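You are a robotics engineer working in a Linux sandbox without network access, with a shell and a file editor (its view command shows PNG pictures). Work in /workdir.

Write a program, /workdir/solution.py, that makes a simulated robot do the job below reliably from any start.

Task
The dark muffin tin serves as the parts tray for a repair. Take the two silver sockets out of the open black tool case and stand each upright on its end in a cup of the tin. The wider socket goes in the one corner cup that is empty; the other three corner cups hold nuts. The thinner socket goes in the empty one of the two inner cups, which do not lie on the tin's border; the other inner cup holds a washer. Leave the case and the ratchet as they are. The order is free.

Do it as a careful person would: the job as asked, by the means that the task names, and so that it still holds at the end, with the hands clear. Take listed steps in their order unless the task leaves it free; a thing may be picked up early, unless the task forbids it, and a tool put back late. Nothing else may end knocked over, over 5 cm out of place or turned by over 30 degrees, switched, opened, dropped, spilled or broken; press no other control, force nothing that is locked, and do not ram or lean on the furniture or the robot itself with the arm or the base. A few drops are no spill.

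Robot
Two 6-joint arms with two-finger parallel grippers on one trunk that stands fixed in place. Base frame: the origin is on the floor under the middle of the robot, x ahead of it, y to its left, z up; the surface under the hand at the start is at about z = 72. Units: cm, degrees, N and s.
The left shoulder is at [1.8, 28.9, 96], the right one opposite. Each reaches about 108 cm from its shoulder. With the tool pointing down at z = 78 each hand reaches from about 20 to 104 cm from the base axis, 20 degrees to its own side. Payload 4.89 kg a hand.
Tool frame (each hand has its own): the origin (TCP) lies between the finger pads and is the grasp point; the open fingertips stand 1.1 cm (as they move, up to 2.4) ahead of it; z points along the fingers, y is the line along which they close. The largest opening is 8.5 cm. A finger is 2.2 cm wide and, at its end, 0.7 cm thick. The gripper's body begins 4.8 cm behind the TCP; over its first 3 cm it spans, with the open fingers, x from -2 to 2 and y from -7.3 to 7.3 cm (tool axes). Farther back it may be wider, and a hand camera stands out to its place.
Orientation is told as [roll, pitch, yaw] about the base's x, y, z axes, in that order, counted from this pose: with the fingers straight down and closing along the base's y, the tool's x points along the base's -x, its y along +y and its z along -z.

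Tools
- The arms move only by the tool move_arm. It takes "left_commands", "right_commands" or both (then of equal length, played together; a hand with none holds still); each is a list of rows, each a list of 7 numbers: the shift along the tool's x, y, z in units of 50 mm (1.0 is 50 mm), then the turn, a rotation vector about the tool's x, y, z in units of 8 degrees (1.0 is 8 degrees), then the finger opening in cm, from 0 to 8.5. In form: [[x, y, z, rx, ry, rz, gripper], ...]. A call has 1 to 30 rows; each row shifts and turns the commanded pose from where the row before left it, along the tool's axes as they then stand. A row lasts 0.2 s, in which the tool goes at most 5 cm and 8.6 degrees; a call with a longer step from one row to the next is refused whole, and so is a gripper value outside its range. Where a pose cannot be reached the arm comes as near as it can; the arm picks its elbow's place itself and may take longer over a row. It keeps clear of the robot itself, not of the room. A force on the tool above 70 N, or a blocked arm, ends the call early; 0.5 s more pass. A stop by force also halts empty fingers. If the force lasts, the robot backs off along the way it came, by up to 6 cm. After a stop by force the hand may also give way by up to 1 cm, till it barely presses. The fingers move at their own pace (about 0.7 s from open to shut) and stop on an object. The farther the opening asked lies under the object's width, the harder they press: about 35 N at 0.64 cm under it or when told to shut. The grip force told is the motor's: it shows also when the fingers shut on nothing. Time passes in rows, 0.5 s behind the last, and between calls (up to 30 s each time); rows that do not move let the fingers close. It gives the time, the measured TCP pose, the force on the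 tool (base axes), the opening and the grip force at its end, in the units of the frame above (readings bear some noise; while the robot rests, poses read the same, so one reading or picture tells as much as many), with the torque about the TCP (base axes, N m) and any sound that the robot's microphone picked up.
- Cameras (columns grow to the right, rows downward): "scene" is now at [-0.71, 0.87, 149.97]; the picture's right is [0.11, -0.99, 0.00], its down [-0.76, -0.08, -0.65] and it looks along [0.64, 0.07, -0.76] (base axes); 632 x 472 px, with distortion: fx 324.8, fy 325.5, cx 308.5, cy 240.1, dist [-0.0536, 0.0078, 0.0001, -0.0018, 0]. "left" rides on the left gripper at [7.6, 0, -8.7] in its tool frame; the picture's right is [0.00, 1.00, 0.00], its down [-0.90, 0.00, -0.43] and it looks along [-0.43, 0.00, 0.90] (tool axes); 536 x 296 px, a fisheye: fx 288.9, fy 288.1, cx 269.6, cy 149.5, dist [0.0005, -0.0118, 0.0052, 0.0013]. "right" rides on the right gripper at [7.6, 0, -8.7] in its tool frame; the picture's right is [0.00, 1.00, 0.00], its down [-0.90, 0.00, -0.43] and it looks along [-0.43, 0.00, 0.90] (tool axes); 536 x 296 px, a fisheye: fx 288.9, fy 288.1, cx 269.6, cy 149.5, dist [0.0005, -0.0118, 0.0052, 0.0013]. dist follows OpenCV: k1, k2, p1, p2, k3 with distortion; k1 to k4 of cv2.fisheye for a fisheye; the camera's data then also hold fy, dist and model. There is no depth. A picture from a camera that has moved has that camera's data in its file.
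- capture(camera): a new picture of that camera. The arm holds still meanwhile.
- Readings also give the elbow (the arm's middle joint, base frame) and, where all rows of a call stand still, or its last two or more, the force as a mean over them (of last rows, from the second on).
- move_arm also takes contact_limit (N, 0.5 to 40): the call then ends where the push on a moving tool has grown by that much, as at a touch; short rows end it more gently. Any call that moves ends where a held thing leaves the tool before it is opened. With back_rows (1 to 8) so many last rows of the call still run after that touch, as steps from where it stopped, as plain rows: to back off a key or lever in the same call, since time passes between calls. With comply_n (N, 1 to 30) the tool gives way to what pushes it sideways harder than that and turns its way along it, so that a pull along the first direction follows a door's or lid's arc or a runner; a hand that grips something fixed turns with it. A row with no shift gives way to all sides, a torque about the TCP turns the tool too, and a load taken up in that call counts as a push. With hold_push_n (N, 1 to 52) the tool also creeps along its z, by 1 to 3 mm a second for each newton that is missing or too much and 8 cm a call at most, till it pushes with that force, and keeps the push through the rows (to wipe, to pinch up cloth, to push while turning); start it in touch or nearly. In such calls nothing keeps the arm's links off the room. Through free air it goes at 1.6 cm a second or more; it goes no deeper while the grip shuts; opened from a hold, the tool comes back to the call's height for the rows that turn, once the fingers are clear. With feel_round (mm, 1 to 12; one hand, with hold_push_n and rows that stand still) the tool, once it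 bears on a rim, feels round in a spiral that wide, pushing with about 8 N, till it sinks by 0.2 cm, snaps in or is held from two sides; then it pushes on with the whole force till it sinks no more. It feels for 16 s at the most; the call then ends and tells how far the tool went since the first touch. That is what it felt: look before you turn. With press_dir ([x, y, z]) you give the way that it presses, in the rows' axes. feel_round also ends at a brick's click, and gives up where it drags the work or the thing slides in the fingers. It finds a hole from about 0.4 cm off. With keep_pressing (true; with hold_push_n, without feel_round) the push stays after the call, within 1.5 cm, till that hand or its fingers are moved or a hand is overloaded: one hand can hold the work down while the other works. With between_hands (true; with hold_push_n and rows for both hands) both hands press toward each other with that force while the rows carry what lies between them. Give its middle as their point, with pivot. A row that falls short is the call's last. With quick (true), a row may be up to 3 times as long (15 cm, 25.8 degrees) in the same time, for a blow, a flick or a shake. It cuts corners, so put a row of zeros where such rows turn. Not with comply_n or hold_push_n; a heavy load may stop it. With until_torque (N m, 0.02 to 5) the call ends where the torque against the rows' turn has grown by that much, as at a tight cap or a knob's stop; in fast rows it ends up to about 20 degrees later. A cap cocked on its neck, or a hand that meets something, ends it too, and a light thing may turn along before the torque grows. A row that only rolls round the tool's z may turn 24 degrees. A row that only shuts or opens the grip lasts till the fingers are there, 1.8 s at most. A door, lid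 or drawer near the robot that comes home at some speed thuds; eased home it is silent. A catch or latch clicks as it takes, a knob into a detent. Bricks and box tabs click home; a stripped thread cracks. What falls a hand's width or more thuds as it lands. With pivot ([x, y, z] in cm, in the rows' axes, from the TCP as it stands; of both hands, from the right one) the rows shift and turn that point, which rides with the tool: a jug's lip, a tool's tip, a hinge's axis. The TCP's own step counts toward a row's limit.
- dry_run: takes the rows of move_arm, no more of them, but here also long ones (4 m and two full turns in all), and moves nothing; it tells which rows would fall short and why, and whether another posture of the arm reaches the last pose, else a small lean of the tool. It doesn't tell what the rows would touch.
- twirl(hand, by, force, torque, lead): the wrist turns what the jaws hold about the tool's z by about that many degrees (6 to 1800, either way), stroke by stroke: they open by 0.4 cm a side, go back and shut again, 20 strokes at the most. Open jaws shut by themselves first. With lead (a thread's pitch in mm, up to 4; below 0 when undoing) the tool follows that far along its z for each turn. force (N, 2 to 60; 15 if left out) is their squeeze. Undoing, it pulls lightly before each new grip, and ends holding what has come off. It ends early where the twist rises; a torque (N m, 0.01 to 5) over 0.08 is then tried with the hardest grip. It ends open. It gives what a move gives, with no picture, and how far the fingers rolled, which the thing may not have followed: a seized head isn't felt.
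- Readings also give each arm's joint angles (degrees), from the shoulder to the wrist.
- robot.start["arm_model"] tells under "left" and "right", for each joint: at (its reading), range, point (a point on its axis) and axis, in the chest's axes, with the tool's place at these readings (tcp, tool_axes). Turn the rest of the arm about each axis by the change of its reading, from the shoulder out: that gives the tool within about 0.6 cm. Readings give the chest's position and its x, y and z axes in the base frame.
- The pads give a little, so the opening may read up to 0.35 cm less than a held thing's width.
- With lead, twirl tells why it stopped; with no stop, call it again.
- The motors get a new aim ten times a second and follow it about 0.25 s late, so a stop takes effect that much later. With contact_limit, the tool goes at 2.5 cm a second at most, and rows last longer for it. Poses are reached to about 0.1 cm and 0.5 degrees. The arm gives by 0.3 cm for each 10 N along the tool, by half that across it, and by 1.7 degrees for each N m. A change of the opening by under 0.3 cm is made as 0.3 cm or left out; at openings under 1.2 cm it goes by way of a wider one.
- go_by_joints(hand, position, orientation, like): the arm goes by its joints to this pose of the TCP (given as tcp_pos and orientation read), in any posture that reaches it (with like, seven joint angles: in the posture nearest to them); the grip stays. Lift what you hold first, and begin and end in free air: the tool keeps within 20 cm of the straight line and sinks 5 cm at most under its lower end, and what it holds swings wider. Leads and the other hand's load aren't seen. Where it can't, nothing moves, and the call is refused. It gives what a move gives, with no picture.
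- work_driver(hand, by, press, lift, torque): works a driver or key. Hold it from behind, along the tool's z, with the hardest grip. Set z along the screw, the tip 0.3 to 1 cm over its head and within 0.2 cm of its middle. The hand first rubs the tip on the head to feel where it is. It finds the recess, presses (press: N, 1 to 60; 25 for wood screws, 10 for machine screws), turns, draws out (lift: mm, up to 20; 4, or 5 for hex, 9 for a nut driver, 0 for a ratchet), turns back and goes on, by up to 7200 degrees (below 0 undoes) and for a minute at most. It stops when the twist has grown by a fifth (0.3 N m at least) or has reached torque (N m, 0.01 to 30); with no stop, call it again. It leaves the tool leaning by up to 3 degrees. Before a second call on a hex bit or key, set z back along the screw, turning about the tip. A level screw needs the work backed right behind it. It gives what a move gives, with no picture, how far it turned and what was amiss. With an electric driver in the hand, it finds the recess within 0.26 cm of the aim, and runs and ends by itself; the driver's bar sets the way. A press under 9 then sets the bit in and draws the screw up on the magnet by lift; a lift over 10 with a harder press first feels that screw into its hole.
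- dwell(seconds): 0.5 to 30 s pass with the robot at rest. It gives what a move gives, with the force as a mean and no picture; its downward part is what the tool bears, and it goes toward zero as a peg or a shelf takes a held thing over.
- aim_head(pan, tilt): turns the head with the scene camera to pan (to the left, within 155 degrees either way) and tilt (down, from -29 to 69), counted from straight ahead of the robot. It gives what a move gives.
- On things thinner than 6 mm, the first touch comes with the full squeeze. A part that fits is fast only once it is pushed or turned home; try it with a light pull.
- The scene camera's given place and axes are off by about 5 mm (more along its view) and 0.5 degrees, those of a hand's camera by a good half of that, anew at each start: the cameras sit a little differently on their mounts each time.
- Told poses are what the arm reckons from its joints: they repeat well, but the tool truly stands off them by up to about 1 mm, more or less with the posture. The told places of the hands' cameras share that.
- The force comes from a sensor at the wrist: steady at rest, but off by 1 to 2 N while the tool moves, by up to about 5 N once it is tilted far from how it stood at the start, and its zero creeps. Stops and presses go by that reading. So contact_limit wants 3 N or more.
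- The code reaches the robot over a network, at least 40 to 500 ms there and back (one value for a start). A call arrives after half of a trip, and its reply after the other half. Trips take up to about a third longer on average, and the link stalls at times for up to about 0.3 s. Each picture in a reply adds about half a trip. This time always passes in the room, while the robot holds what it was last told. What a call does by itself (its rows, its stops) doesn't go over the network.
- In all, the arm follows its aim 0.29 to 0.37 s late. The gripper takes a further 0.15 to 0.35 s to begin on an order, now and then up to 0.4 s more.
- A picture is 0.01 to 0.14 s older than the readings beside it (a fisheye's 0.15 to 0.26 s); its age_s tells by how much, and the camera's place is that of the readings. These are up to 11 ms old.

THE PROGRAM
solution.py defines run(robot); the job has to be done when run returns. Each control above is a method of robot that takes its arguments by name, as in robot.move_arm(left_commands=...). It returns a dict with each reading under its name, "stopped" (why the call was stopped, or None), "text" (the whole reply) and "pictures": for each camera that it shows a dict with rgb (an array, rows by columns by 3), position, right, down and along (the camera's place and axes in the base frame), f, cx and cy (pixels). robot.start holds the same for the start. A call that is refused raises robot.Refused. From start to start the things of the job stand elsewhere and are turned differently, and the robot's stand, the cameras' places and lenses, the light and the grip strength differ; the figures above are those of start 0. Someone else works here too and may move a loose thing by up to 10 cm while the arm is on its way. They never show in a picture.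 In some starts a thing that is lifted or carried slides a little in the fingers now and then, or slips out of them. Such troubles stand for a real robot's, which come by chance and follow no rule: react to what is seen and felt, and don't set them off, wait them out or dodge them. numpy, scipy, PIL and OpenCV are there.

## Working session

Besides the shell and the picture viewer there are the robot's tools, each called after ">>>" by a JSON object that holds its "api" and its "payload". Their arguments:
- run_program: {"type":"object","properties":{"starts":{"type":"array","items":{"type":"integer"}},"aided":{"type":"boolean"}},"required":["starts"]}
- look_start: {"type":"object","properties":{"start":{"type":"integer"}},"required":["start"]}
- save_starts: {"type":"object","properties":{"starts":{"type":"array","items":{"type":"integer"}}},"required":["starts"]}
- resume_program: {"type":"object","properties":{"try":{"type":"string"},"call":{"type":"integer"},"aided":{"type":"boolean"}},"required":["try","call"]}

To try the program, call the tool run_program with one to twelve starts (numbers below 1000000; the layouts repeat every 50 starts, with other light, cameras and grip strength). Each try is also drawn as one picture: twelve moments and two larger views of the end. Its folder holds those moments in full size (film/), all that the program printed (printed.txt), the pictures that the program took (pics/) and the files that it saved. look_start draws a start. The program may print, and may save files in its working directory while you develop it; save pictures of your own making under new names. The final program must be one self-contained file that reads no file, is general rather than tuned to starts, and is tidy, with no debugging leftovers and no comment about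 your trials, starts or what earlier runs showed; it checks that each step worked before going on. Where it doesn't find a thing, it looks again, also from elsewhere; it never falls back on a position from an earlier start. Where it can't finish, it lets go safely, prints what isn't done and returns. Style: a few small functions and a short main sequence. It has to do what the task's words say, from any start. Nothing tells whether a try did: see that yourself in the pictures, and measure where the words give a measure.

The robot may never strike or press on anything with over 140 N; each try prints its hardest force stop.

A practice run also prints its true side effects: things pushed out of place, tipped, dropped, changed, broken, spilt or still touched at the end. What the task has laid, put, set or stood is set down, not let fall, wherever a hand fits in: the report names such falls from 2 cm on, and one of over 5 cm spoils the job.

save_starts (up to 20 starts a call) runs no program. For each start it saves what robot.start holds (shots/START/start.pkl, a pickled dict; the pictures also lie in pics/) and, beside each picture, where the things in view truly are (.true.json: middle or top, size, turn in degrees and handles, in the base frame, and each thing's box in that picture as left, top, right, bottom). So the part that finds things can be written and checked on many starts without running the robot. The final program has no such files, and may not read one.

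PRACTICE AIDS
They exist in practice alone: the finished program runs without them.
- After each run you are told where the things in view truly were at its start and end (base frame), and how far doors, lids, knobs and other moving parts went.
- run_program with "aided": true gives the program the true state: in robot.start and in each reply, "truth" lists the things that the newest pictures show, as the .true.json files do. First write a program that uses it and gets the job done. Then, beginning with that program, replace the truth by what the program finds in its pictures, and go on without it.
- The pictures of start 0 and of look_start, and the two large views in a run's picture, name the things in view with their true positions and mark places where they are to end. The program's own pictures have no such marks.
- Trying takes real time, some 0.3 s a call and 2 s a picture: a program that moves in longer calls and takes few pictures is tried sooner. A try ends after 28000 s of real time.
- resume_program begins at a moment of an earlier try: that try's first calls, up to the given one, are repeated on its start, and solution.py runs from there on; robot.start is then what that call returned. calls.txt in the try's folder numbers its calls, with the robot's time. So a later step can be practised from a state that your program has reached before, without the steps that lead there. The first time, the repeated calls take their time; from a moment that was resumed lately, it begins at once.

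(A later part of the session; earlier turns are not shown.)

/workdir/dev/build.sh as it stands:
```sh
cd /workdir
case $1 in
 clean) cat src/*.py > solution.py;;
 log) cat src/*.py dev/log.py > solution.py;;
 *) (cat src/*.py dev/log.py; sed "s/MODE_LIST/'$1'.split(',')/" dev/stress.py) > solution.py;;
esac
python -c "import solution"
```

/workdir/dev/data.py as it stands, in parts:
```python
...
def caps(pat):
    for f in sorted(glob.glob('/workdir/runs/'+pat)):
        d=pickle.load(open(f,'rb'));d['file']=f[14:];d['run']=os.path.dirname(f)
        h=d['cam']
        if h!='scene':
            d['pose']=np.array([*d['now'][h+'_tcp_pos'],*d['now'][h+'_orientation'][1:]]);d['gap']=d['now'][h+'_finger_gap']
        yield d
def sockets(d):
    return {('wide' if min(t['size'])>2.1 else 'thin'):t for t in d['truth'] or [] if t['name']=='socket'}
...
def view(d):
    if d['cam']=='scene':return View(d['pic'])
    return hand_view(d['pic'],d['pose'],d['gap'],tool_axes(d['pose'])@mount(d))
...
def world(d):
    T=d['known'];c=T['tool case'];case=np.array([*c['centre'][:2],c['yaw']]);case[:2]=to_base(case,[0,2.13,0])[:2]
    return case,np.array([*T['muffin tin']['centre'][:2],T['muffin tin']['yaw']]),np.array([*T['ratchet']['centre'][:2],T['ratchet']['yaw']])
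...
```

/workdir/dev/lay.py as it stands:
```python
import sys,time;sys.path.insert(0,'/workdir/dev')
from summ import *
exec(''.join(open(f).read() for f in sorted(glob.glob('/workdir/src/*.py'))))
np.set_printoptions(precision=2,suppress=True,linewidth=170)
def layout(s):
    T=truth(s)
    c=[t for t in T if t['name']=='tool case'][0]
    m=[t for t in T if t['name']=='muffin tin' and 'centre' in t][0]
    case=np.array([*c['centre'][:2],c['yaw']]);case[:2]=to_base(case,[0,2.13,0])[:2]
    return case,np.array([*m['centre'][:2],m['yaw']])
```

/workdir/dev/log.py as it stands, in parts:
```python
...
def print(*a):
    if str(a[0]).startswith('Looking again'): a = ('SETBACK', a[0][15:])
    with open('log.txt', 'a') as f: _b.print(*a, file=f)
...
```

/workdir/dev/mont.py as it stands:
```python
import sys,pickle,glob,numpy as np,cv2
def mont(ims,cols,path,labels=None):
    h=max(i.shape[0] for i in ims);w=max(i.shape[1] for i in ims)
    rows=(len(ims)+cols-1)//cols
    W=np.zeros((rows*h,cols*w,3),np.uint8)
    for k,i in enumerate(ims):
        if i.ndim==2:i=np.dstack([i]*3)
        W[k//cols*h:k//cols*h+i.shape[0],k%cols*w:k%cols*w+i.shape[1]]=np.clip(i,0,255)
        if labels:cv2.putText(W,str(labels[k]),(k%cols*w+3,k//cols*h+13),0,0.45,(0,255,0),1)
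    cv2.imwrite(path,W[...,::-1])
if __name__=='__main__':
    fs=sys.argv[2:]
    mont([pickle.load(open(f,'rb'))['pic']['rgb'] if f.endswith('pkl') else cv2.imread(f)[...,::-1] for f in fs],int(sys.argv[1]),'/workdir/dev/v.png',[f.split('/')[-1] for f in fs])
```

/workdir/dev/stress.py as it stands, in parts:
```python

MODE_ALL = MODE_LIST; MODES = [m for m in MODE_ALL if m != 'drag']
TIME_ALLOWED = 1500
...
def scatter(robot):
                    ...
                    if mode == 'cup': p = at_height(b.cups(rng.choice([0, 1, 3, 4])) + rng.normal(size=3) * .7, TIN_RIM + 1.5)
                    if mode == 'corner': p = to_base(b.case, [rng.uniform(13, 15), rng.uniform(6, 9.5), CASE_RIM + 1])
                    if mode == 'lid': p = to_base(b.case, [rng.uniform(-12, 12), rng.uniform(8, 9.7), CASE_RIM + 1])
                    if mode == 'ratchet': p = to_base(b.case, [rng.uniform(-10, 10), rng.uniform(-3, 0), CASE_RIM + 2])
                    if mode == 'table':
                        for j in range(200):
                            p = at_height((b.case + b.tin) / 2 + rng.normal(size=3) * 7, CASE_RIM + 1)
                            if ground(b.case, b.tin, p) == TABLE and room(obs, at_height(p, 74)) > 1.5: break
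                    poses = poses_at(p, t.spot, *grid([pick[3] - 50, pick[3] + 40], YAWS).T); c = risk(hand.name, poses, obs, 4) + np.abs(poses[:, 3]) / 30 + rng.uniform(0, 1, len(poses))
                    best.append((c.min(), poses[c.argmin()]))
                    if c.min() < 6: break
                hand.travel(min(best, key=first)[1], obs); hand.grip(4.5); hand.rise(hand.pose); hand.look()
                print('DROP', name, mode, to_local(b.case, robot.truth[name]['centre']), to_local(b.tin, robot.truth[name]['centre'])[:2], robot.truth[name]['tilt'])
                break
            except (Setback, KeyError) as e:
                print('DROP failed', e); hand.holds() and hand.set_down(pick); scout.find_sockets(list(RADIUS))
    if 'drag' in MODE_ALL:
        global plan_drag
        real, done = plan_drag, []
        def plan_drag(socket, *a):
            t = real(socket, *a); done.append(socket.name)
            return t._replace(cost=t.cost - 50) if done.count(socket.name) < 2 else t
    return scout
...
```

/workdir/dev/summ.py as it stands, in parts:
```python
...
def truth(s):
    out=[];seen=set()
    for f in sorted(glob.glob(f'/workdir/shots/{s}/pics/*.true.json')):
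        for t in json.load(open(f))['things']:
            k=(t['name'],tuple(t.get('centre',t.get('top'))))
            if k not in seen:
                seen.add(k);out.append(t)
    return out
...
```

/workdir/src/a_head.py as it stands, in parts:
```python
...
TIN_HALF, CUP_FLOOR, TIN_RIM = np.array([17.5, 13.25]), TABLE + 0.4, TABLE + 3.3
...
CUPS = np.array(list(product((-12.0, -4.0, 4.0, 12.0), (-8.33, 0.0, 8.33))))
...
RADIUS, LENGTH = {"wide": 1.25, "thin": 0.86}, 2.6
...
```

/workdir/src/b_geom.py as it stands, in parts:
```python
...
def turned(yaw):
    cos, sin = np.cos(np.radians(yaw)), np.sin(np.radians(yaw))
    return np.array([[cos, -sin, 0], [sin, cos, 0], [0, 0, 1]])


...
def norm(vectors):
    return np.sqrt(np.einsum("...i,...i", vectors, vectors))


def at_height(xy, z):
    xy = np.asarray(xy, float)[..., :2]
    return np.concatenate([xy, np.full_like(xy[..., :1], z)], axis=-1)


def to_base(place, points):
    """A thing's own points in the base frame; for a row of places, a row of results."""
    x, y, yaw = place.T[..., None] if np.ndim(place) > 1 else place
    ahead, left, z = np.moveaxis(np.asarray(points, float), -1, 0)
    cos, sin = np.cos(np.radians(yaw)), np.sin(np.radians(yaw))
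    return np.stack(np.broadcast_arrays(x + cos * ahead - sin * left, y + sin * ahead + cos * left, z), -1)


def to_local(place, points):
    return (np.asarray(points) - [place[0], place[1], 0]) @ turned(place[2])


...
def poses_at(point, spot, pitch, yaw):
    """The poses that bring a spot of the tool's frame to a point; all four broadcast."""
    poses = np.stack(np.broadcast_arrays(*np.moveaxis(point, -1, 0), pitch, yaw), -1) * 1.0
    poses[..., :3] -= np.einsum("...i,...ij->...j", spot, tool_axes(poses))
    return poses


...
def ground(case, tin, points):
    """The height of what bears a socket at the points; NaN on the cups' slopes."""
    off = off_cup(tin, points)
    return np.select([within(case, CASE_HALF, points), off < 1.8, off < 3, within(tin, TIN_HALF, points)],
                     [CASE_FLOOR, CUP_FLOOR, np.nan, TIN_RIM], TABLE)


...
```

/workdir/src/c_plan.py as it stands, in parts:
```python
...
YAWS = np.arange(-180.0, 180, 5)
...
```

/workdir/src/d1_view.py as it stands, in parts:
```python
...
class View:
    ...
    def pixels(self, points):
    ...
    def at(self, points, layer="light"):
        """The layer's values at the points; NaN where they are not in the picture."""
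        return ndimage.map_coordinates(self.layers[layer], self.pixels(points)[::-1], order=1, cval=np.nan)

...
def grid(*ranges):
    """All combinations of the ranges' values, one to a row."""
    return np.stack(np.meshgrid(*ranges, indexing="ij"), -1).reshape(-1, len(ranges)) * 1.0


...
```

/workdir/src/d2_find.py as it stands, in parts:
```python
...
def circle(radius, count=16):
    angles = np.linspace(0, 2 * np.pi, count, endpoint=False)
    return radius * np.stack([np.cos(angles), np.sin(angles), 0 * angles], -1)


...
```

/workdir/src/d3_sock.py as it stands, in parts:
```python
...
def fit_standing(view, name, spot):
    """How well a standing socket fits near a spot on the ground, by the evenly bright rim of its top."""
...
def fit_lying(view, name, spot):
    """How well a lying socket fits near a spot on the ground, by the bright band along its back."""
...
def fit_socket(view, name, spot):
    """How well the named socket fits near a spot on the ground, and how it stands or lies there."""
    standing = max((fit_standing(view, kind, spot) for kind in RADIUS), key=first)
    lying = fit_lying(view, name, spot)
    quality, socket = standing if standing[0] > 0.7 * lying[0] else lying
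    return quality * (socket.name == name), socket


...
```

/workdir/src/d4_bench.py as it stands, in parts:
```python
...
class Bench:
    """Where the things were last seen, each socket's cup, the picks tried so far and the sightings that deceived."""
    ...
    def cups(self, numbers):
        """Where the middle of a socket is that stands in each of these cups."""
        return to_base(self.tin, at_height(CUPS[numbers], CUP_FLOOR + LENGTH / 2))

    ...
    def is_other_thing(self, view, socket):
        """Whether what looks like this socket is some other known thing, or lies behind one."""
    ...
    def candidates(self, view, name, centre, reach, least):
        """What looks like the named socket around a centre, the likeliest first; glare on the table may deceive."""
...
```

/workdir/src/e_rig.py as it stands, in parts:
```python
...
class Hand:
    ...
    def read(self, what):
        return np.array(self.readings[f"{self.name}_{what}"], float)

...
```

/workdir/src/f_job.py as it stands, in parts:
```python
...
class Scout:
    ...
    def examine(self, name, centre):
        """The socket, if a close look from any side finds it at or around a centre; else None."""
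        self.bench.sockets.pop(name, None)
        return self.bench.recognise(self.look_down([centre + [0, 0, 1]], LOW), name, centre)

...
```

```bash
cd /workdir && grep -H "DROP lift" runs/*/log.txt runs/*/printed.txt | cut -c1-120 | head -30; sed -n '/1397.7/,$p' runs/020_start109/log.txt | grep -v travel | cut -c1-170 | head -30
```

```text
runs/011_start22/log.txt:DROP lift wide -5.0 True [-0.03  0.08  0.  ] 0
runs/011_start22/log.txt:DROP lift wide -5.0 True [-0.04  0.04 -0.05] 0
runs/011_start22/log.txt:DROP lift wide -5.0 False [ 0.27 -1.7  -6.53] 0
runs/011_start22/log.txt:DROP lift wide -5.0 False [ 3.04 -0.08 -6.56] 90
runs/011_start22/log.txt:DROP lift thin -5.0 True [-0.02 -0.01 -0.02] 0
runs/011_start22/log.txt:DROP lift thin -5.0 True [-0.01  0.04 -0.05] 0
runs/011_start22/log.txt:DROP lift thin -5.0 True [-0.09 -0.01  0.04] 0
runs/011_start22/log.txt:DROP lift thin -5.0 True [0.06 0.   0.  ] 0
runs/011_start3/log.txt:DROP lift wide -15.0 True [ 0.1  -0.08 -0.02] 1
runs/011_start3/log.txt:DROP lift wide -15.0 True [0.   0.06 0.03] 1
runs/011_start3/log.txt:DROP lift wide -15.0 False [ 2.64  1.02 -6.51] 0
runs/011_start3/log.txt:DROP lift wide -15.0 False [-0.02  0.03 -6.46] 0
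runs/011_start3/log.txt:DROP lift wide -15.0 True [-0.01 -0.09 -1.8 ] 0
runs/011_start3/log.txt:DROP lift wide -15.0 True [-0.01  0.   -0.06] 0
runs/011_start3/log.txt:DROP lift wide -15.0 False [-5.31 -0.81 -6.53] 90
runs/011_start3/log.txt:DROP lift thin -5.0 True [-0.03 -0.05 -0.01] 1
runs/011_start3/log.txt:DROP lift thin -5.0 False [ 0.    0.04 -6.59] 0
runs/011_start7/log.txt:DROP lift wide -15.0 False [ 0.02  0.02 -6.46] 0
runs/011_start7/log.txt:DROP lift wide -15.0 True [-0.05 -0.01 -0.04] 1
runs/011_start7/log.txt:DROP lift wide -15.0 True [ 0.02 -0.03 -0.03] 0
runs/011_start7/log.txt:DROP lift wide -15.0 True [-0.07 -0.03 -0.04] 1
runs/011_start7/log.txt:DROP lift wide -15.0 False [ 0.05 -0.26 -6.44] 0
runs/011_start7/log.txt:DROP lift wide -15.0 True [0.03 0.   0.02] 0
runs/011_start7/log.txt:DROP lift wide -15.0 True [ 0.06 -0.03  0.  ] 0
runs/011_start7/log.txt:DROP lift wide -15.0 True [ 0.   -0.01 -0.03] 1
runs/011_start7/log.txt:DROP lift wide -15.0 True [0.01 0.01 0.01] 0
      TRUTH thin [78.5, -24.4, 73.9] 61.0 tilt 45
SETBACK the right hand did not arrive (stopped in row 14 (right hand): the held thing left the tool; the commanded pose is now the measured one).
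      TRUTH thin [78.5, -24.6, 73.9] 59.0 tilt 51
    cap 104 right survey-lookdown
    cap 105 left survey-lookdown
    cap 106 right survey-lookdown
TIN (array([ 80.06, -29.08, 270.15]), np.float32(0.83195275)) 0.2s
CASE (array([74.96, 17.8 , 83.04]), np.float32(0.30408436)) 0.7s
RATCHET (array([78.84, 16.65, 84.  ]), np.float32(1.7232072)) 0.1s
    cap 107 right findsockets-examine-lookdown
CAND [Socket(name='wide', centre=array([ 71.32, -17.14,  73.7 ]), posture='upright', yaw=0)] 0.9s
    cap 108 left findsockets-examine-lookdown
CAND [] 0.4s
    cap 109 right findsockets-lookdown
CAND [] 0.8s
    cap 110 left findsockets-lookdown
CAND [] 0.9s
    cap 111 right findsockets-lookdown
CAND [Socket(name='thin', centre=array([ 78.76, -24.28,  73.26]), posture='lying', yaw=np.float64(36.0)), Socket(name='thin', centre=array([84.56,  1.31, 73.66]), posture
    cap 112 right findsockets-examine-lookdown
CAND [] 0.7s
    cap 113 left findsockets-examine-lookdown
CAND [] 0.4s
    cap 114 right findsockets-lookdown
CAND [] 1.5s
    cap 115 right findsockets-lookdown
CAND [Socket(name='thin', centre=array([83.37,  0.64, 73.66]), posture='lying', yaw=np.float64(14.0))] 0.6s
    cap 116 left findsockets-examine-lookdown
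CAND [] 0.5s
    cap 117 left findsockets-lookdown
```

```bash
cd /workdir && cat > dev/t16.py <<'E'
exec(open('dev/data.py').read())
ims=[];lab=[]
for d in caps(sys.argv[1]):
    if d['cam']=='scene' or sys.argv[2] not in sockets(d):continue
    n=sys.argv[2];t=sockets(d)[n];c=np.array(t['centre']);v=view(d);case,tin,_=world(d)
    u,x=v.pixels(c);k=int(1200/norm(v.position-c));im=cv2.getRectSubPix(d['pic']['rgb'],(2*k,2*k),(u,x))
    g=np.nan_to_num(ground(case,tin,c),nan=CUP_FLOOR)
    ims.append(cv2.resize((255*(im/255)**.6).astype(np.uint8),(200,200),interpolation=cv2.INTER_CUBIC))
    lab.append('%s t%d l%.2f s%.2f'%(d['file'].split('cap_')[1][:3],t['tilt'],fit_lying(v,n,at_height(c,g))[0],fit_standing(v,n,at_height(c,g))[0]))
mont(ims[:24],6,'dev/v.png',lab[:24])
E
python dev/t16.py '020_start109/cap_1*' thin
```

```text
(no output)
```

View /workdir/dev/v.png

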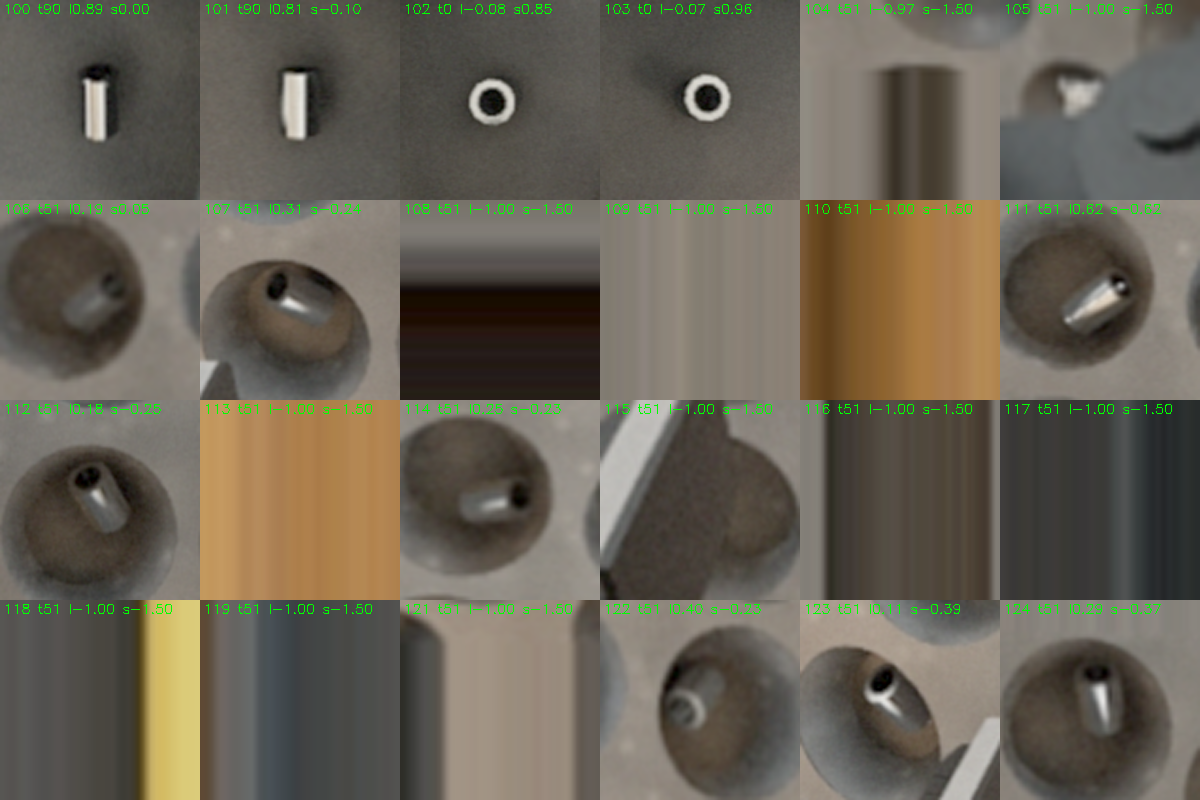

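```bash
cd /workdir && python - <<'E'
def sub(f,a,b):
    s=open(f).read();assert s.count(a)==1,(f,a,s.count(a));open(f,'w').write(s.replace(a,b))
sub('dev/stress.py',"""                    poses = poses_at(p, t.spot, *grid([pick[3] - 50, pick[3] + 40], YAWS).T); c""","""                    G = grid([pick[3] - 50, pick[3] + 40], YAWS)
                    if mode == 'lean':
                        p = at_height(b.cups(rng.choice([0, 1] if name == 'wide' else [3, 4])), CUP_FLOOR + 2.5) + (1.5 if name == 'thin' else 1.2) * np.array([turned(y)[:, 0] * np.sign(q - pick[3]) for q, y in G])
                    if mode == 'fall':
                        G = grid([pick[3]], YAWS); p = b.cups(b.goals[name]) + [0, 0, 6.5] + turned(rng.uniform(0, 360))[0] * rng.uniform(1.5, 3.5)
                    poses = poses_at(p, t.spot, *G.T); c""")
sub('dev/stress.py',"    if 'drag' in MODE_ALL:","""    if 'only' in MODE_ALL:
        for name in list(RADIUS) * 3:
            with suppress(Setback): scout.examine(name, np.array(robot.truth[name]['centre']))
        global ROUNDS
        ROUNDS = 0
    if 'drag' in MODE_ALL:""")
E
sh dev/build.sh lean,lean,fall,only; sed -i "s/if m != 'drag'/if m not in ('drag', 'only')/" dev/stress.py; sh dev/build.sh lean,lean,fall,only
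```

```text
(no output)
```

>>> {"api": "run_program", "payload": {"starts": [100,121,107,112,119,118,116,135], "aided": true}}

```text
start 100: the program ran to its end; ended at 201 s after 67 calls; force stops 0; side effects: none; picture: runs/021_start100/film.png
truly, at the start (base frame, cm): socket middle [73.4, -2.2, 74.1], turned -151.0 degrees; muffin tin top [71.7, -17.0, 72.4], turned -90.0 degrees; socket middle [90.0, 7.0, 74.1], turned -151.0 degrees; muffin tin top [80.0, -25.0, 72.4], turned -90.0 degrees; tool case middle [80.9, 11.2, 74.2], turned -151.0 degrees; ratchet middle [80.0, 12.9, 74.4], turned -151.0 degrees; nut middle [71.7, -41.0, 72.8], turned -90.0 degrees; muffin tin middle [80.0, -29.0, 73.6], turned -90.0 degrees; washer middle [80.0, -33.0, 72.5], turned -90.0 degrees; tool case lid middle [89.3, -4.0, 88.3], turned to 100.0 degrees (shut 0.0, open 100.0); nut middle [88.3, -17.0, 72.8], turned -90.0 degrees
truly, at the end (base frame, cm): socket middle [71.3, -16.9, 73.6], turned 71.0 degrees; muffin tin top [71.7, -17.0, 72.4], turned -90.0 degrees; socket middle [80.4, -25.0, 73.2], turned 138.0 degrees; muffin tin top [80.0, -25.0, 72.4], turned -90.0 degrees; tool case middle [80.9, 11.2, 74.2], turned -151.0 degrees; ratchet middle [80.0, 12.9, 74.4], turned -151.0 degrees
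truly, parts that move: tool case lid turns from 0 (shut) to 100 (open) degrees: 100 at the start, 100 to 100 on the way, 100 at the end; test page button slides from 0 (shut) to 2 (open) mm: -0 at the start, -0 to -0 on the way, -0 at the end

start 121: the program ran to its end; ended at 200 s after 72 calls; force stops 0; side effects: none; picture: runs/021_start121/film.png
truly, at the start (base frame, cm): socket middle [70.3, 0.9, 74.1], turned -163.0 degrees; muffin tin top [66.7, -17.0, 72.4], turned -90.0 degrees; socket middle [88.5, 6.5, 74.1], turned -163.0 degrees; muffin tin top [75.0, -25.0, 72.4], turned -90.0 degrees; tool case middle [80.5, 12.5, 74.2], turned -163.0 degrees; ratchet middle [79.9, 14.3, 74.4], turned -163.0 degrees; muffin tin middle [75.0, -29.0, 73.6], turned -90.0 degrees; nut middle [66.7, -41.0, 72.8], turned -90.0 degrees; washer middle [75.0, -33.0, 72.5], turned -90.0 degrees; tool case lid middle [85.5, -4.2, 88.3], turned to 100.0 degrees (shut 0.0, open 100.0); printer cable middle [72.7, 54.3, 72.3]; charging cable middle [88.7, 43.7, 72.3]; nut middle [83.3, -17.0, 72.8], turned -90.0 degrees; nut middle [83.3, -41.0, 72.8], turned -90.0 degrees
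truly, at the end (base frame, cm): socket middle [67.5, -17.4, 73.7], turned 72.0 degrees; muffin tin top [67.4, -17.9, 72.4], turned -90.0 degrees; socket middle [68.3, -25.8, 73.2], turned 171.0 degrees; muffin tin top [75.7, -25.9, 72.4], turned -90.0 degrees; tool case middle [80.5, 12.5, 74.2], turned -163.0 degrees; ratchet middle [79.9, 14.3, 74.4], turned -163.0 degrees
truly, parts that move: tool case lid turns from 0 (shut) to 100 (open) degrees: 100 at the start, 100 to 100 on the way, 100 at the end; test page button slides from 0 (shut) to 2 (open) mm: -0 at the start, -0 to -0 on the way, -0 at the end

start 107: the program ran to its end; ended at 252 s after 86 calls; force stops 0; side effects: none; picture: runs/021_start107/film.png
truly, at the start (base frame, cm): socket middle [76.2, 2.6, 74.1], turned -133.0 degrees; muffin tin top [71.7, -12.0, 72.4], turned -90.0 degrees; socket middle [89.1, 16.5, 74.1], turned -133.0 degrees; muffin tin top [80.0, -20.0, 72.4], turned -90.0 degrees; tool case middle [79.1, 17.7, 74.2], turned -133.0 degrees; ratchet middle [77.8, 19.0, 74.4], turned -133.0 degrees; nut middle [71.7, -36.0, 72.8], turned -90.0 degrees; tool case lid middle [91.9, 5.8, 88.3], turned to 100.0 degrees (shut 0.0, open 100.0); washer middle [80.0, -28.0, 72.5], turned -90.0 degrees; muffin tin middle [80.0, -24.0, 73.6], turned -90.0 degrees; nut middle [88.3, -36.0, 72.8], turned -90.0 degrees; charging cable middle [93.7, 48.7, 72.3]; printer cable middle [77.7, 59.3, 72.3]; test page button middle [102.8, 57.0, 86.5], slid to -0.0 (shut 0.0, open 0.2)
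truly, at the end (base frame, cm): socket middle [81.3, -12.4, 73.6], turned 26.0 degrees; muffin tin top [72.4, -12.5, 72.4], turned -91.0 degrees; socket middle [72.5, -21.2, 73.2], turned -152.0 degrees; muffin tin top [80.6, -20.6, 72.4], turned -91.0 degrees; tool case middle [79.1, 17.7, 74.2], turned -133.0 degrees; ratchet middle [77.8, 19.0, 74.4], turned -133.0 degrees
truly, parts that move: tool case lid turns from 0 (shut) to 100 (open) degrees: 100 at the start, 100 to 100 on the way, 100 at the end; test page button slides from 0 (shut) to 2 (open) mm: -0 at the start, -0 to -0 on the way, -0 at the end; paper tray slides from 0 (shut) to 225 (open) mm: 0 at the start, 0 to 0 on the way, 0 at the end; scanner lid turns from 0 (shut) to 80 (open) degrees: -0 at the start, -0 to -0 on the way, -0 at the end; copy button slides from 0 (shut) to 2 (open) mm: -0 at the start, -0 to -0 on the way, -0 at the end

start 112: the program ran to its end; ended at 243 s after 79 calls; force stops 0; side effects: none; picture: runs/021_start112/film.png
truly, at the start (base frame, cm): socket middle [64.3, 12.1, 74.1], turned 179.0 degrees; muffin tin top [61.7, -12.0, 72.4], turned -90.0 degrees; socket middle [83.3, 11.7, 74.1], turned 179.0 degrees; muffin tin top [70.0, -20.0, 72.4], turned -90.0 degrees; tool case middle [77.6, 19.9, 74.2], turned 179.0 degrees; ratchet middle [77.6, 21.8, 74.4], turned 179.0 degrees; tool case lid middle [77.1, 2.5, 88.3], turned to 100.0 degrees (shut 0.0, open 100.0); muffin tin middle [70.0, -24.0, 73.6], turned -90.0 degrees; nut middle [61.7, -36.0, 72.8], turned -90.0 degrees; washer middle [70.0, -28.0, 72.5], turned -90.0 degrees; charging cable middle [83.7, 48.7, 72.3]; nut middle [78.3, -12.0, 72.8], turned -90.0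 degrees; test page button middle [92.8, 57.0, 86.5], slid to -0.0 (shut 0.0, open 0.2); nut middle [78.3, -36.0, 72.8], turned -90.0 degrees; printer cable middle [67.7, 59.3, 72.3]; phone charger middle [85.0, 62.0, 73.4], turned -70.0 degrees
truly, at the end (base frame, cm): socket middle [61.8, -11.9, 73.6], turned 74.0 degrees; muffin tin top [61.8, -12.2, 72.4], turned -90.0 degrees; socket middle [75.5, 19.8, 73.6], turned -85.0 degrees; muffin tin top [70.1, -20.2, 72.4], turned -90.0 degrees; tool case middle [77.6, 19.9, 74.2], turned 179.0 degrees; ratchet middle [77.6, 21.8, 74.4], turned 179.0 degrees
truly, parts that move: tool case lid turns from 0 (shut) to 100 (open) degrees: 100 at the start, 100 to 100 on the way, 100 at the end; test page button slides from 0 (shut) to 2 (open) mm: -0 at the start, -0 to -0 on the way, -0 at the end; paper tray slides from 0 (shut) to 225 (open) mm: 0 at the start, 0 to 0 on the way, 0 at the end

start 119: the program ran to its end; ended at 310 s after 89 calls; force stops 0; side effects: none; picture: runs/021_start119/film.png
truly, at the start (base frame, cm): socket middle [86.2, 28.1, 74.1], turned 24.0 degrees; muffin tin top [71.7, -12.0, 72.4], turned -90.0 degrees; socket middle [68.9, 20.2, 74.1], turned 24.0 degrees; muffin tin top [80.0, -20.0, 72.4], turned -90.0 degrees; tool case middle [77.7, 15.2, 74.2], turned 24.0 degrees; ratchet middle [78.5, 13.5, 74.4], turned 24.0 degrees; tool case lid middle [70.5, 31.1, 88.3], turned to 100.0 degrees (shut 0.0, open 100.0); muffin tin middle [80.0, -24.0, 73.6], turned -90.0 degrees; washer middle [80.0, -28.0, 72.5], turned -90.0 degrees; nut middle [71.7, -36.0, 72.8], turned -90.0 degrees; nut middle [88.3, -12.0, 72.8], turned -90.0 degrees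; nut middle [88.3, -36.0, 72.8], turned -90.0 degrees
truly, at the end (base frame, cm): socket middle [79.0, -12.3, 73.7], turned -171.0 degrees; muffin tin top [71.7, -12.3, 72.4], turned -90.0 degrees; socket middle [81.1, -19.6, 73.7], turned 92.0 degrees; muffin tin top [80.1, -20.3, 72.4], turned -90.0 degrees; tool case middle [77.7, 15.2, 74.2], turned 24.0 degrees; ratchet middle [78.5, 13.5, 74.4], turned 24.0 degrees; tool case lid middle [70.5, 31.1, 88.3], turned to 100.0 degrees (shut 0.0, open 100.0)
truly, parts that move: tool case lid turns from 0 (shut) to 100 (open) degrees: 100 at the start, 100 to 100 on the way, 100 at the end; test page button slides from 0 (shut) to 2 (open) mm: -0 at the start, -0 to -0 on the way, -0 at the end; paper tray slides from 0 (shut) to 225 (open) mm: 0 at the start, 0 to 0 on the way, 0 at the end

start 118: the program ran to its end; ended at 354 s after 113 calls; force stops 0; side effects: none; picture: runs/021_start118/film.png
truly, at the start (base frame, cm): socket middle [66.0, 11.9, 74.1], turned 178.0 degrees; muffin tin top [66.7, -12.0, 72.4], turned -90.0 degrees; socket middle [84.9, 11.4, 74.1], turned 178.0 degrees; muffin tin top [75.0, -20.0, 72.4], turned -90.0 degrees; tool case middle [79.3, 19.7, 74.2], turned 178.0 degrees; ratchet middle [79.3, 21.6, 74.4], turned 178.0 degrees; muffin tin middle [75.0, -24.0, 73.6], turned -90.0 degrees; washer middle [75.0, -28.0, 72.5], turned -90.0 degrees; tool case lid middle [78.8, 2.3, 88.3], turned to 100.0 degrees (shut 0.0, open 100.0); nut middle [66.7, -36.0, 72.8], turned -90.0 degrees; nut middle [83.3, -36.0, 72.8], turned -90.0 degrees; nut middle [83.3, -12.0, 72.8], turned -90.0 degrees; charging cable middle [88.7, 48.7, 72.3];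 test page button middle [97.8, 57.0, 86.5], slid to -0.0 (shut 0.0, open 0.2); printer cable middle [72.7, 59.3, 72.3]; poker set box middle [105.0, -25.5, 81.6], turned -88.0 degrees
truly, at the end (base frame, cm): socket middle [66.9, -11.8, 73.6], turned 180.0 degrees; muffin tin top [66.7, -12.0, 72.4], turned -90.0 degrees; socket middle [84.9, 11.6, 74.1], turned 178.0 degrees; muffin tin top [75.0, -20.0, 72.4], turned -90.0 degrees; tool case middle [79.3, 19.7, 74.2], turned 178.0 degrees; ratchet middle [79.3, 21.6, 74.4], turned 178.0 degrees
truly, parts that move: tool case lid turns from 0 (shut) to 100 (open) degrees: 100 at the start, 100 to 100 on the way, 100 at the end; test page button slides from 0 (shut) to 2 (open) mm: -0 at the start, -0 to -0 on the way, -0 at the end

start 116: the program ran to its end; ended at 250 s after 75 calls; force stops 0; side effects: none; picture: runs/021_start116/film.png
truly, at the start (base frame, cm): muffin tin top [66.7, -22.0, 72.4], turned -90.0 degrees; socket middle [76.6, 2.4, 74.1], turned 85.0 degrees; muffin tin top [75.0, -30.0, 72.4], turned -90.0 degrees; tool case middle [85.2, 7.5, 74.2], turned 85.0 degrees; ratchet middle [87.1, 7.3, 74.4], turned 85.0 degrees; muffin tin middle [75.0, -34.0, 73.6], turned -90.0 degrees; washer middle [75.0, -38.0, 72.5], turned -90.0 degrees; nut middle [66.7, -46.0, 72.8], turned -90.0 degrees; nut middle [83.3, -22.0, 72.8], turned -90.0 degrees; tool case lid middle [67.9, 9.2, 88.3], turned to 100.0 degrees (shut 0.0, open 100.0); printer cable middle [72.7, 49.3, 72.3]
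truly, at the end (base frame, cm): socket middle [75.8, -22.0, 73.7], turned 144.0 degrees; muffin tin top [66.5, -22.2, 72.4], turned -90.0 degrees; socket middle [79.1, -34.0, 76.0], turned 0.0 degrees; muffin tin top [74.9, -30.2, 72.4], turned -90.0 degrees; tool case middle [85.2, 7.5, 74.2], turned 85.0 degrees; ratchet middle [87.1, 7.3, 74.4], turned 85.0 degrees
truly, parts that move: tool case lid turns from 0 (shut) to 100 (open) degrees: 100 at the start, 100 to 100 on the way, 100 at the end; test page button slides from 0 (shut) to 2 (open) mm: -0 at the start, -0 to -0 on the way, -0 at the end; paper tray slides from 0 (shut) to 225 (open) mm: 0 at the start, 0 to 0 on the way, 0 at the end; copy button slides from 0 (shut) to 2 (open) mm: -0 at the start, -0 to -0 on the way, -0 at the end; scanner lid turns from 0 (shut) to 80 (open) degrees: -0 at the start, -0 to -0 on the way, -0 at the end

start 135: the program ran to its end; ended at 294 s after 92 calls; force stops 0; side effects: none; picture: runs/021_start135/film.png
truly, at the start (base frame, cm): socket middle [83.2, -4.3, 74.1], turned -90.0 degrees; muffin tin top [61.7, -17.0, 72.4], turned -90.0 degrees; socket middle [83.1, 14.7, 74.1], turned -90.0 degrees; muffin tin top [70.0, -25.0, 72.4], turned -90.0 degrees; tool case middle [75.0, 8.8, 74.2], turned -90.0 degrees; ratchet middle [73.1, 8.7, 74.4], turned -90.0 degrees; muffin tin middle [70.0, -29.0, 73.6], turned -90.0 degrees; washer middle [70.0, -33.0, 72.5], turned -90.0 degrees; nut middle [61.7, -41.0, 72.8], turned -90.0 degrees; nut middle [78.3, -41.0, 72.8], turned -90.0 degrees; nut middle [78.3, -17.0, 72.8], turned -90.0 degrees; poker set box middle [100.0, -30.5, 81.6], turned -88.0 degrees; photo frames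 box middle [100.0, -30.5, 77.1], turned -92.0 degrees; tool case lid middle [92.4, 8.9, 88.3], turned to 100.0 degrees (shut 0.0, open 100.0); shelf kit box middle [100.0, -30.5, 73.7], turned -89.0 degrees
truly, at the end (base frame, cm): socket middle [76.8, -1.5, 74.1], turned -36.0 degrees; muffin tin top [61.7, -17.0, 72.4], turned -90.0 degrees; socket middle [84.9, 13.8, 73.6], turned -122.0 degrees; muffin tin top [70.0, -25.0, 72.4], turned -90.0 degrees; tool case middle [75.0, 8.8, 74.2], turned -90.0 degrees; ratchet middle [73.1, 8.7, 74.4], turned -90.0 degrees
truly, parts that move: tool case lid turns from 0 (shut) to 100 (open) degrees: 100 at the start, 100 to 100 on the way, 100 at the end; test page button slides from 0 (shut) to 2 (open) mm: -0 at the start, -0 to -0 on the way, -0 at the end; paper tray slides from 0 (shut) to 225 (open) mm: 0 at the start, 0 to 0 on the way, 0 at the end; scanner lid turns from 0 (shut) to 80 (open) degrees: -0 at the start, -0 to -0 on the way, -0 at the end; copy button slides from 0 (shut) to 2 (open) mm: -0 at the start, -0 to -0 on the way, -0 at the end
```

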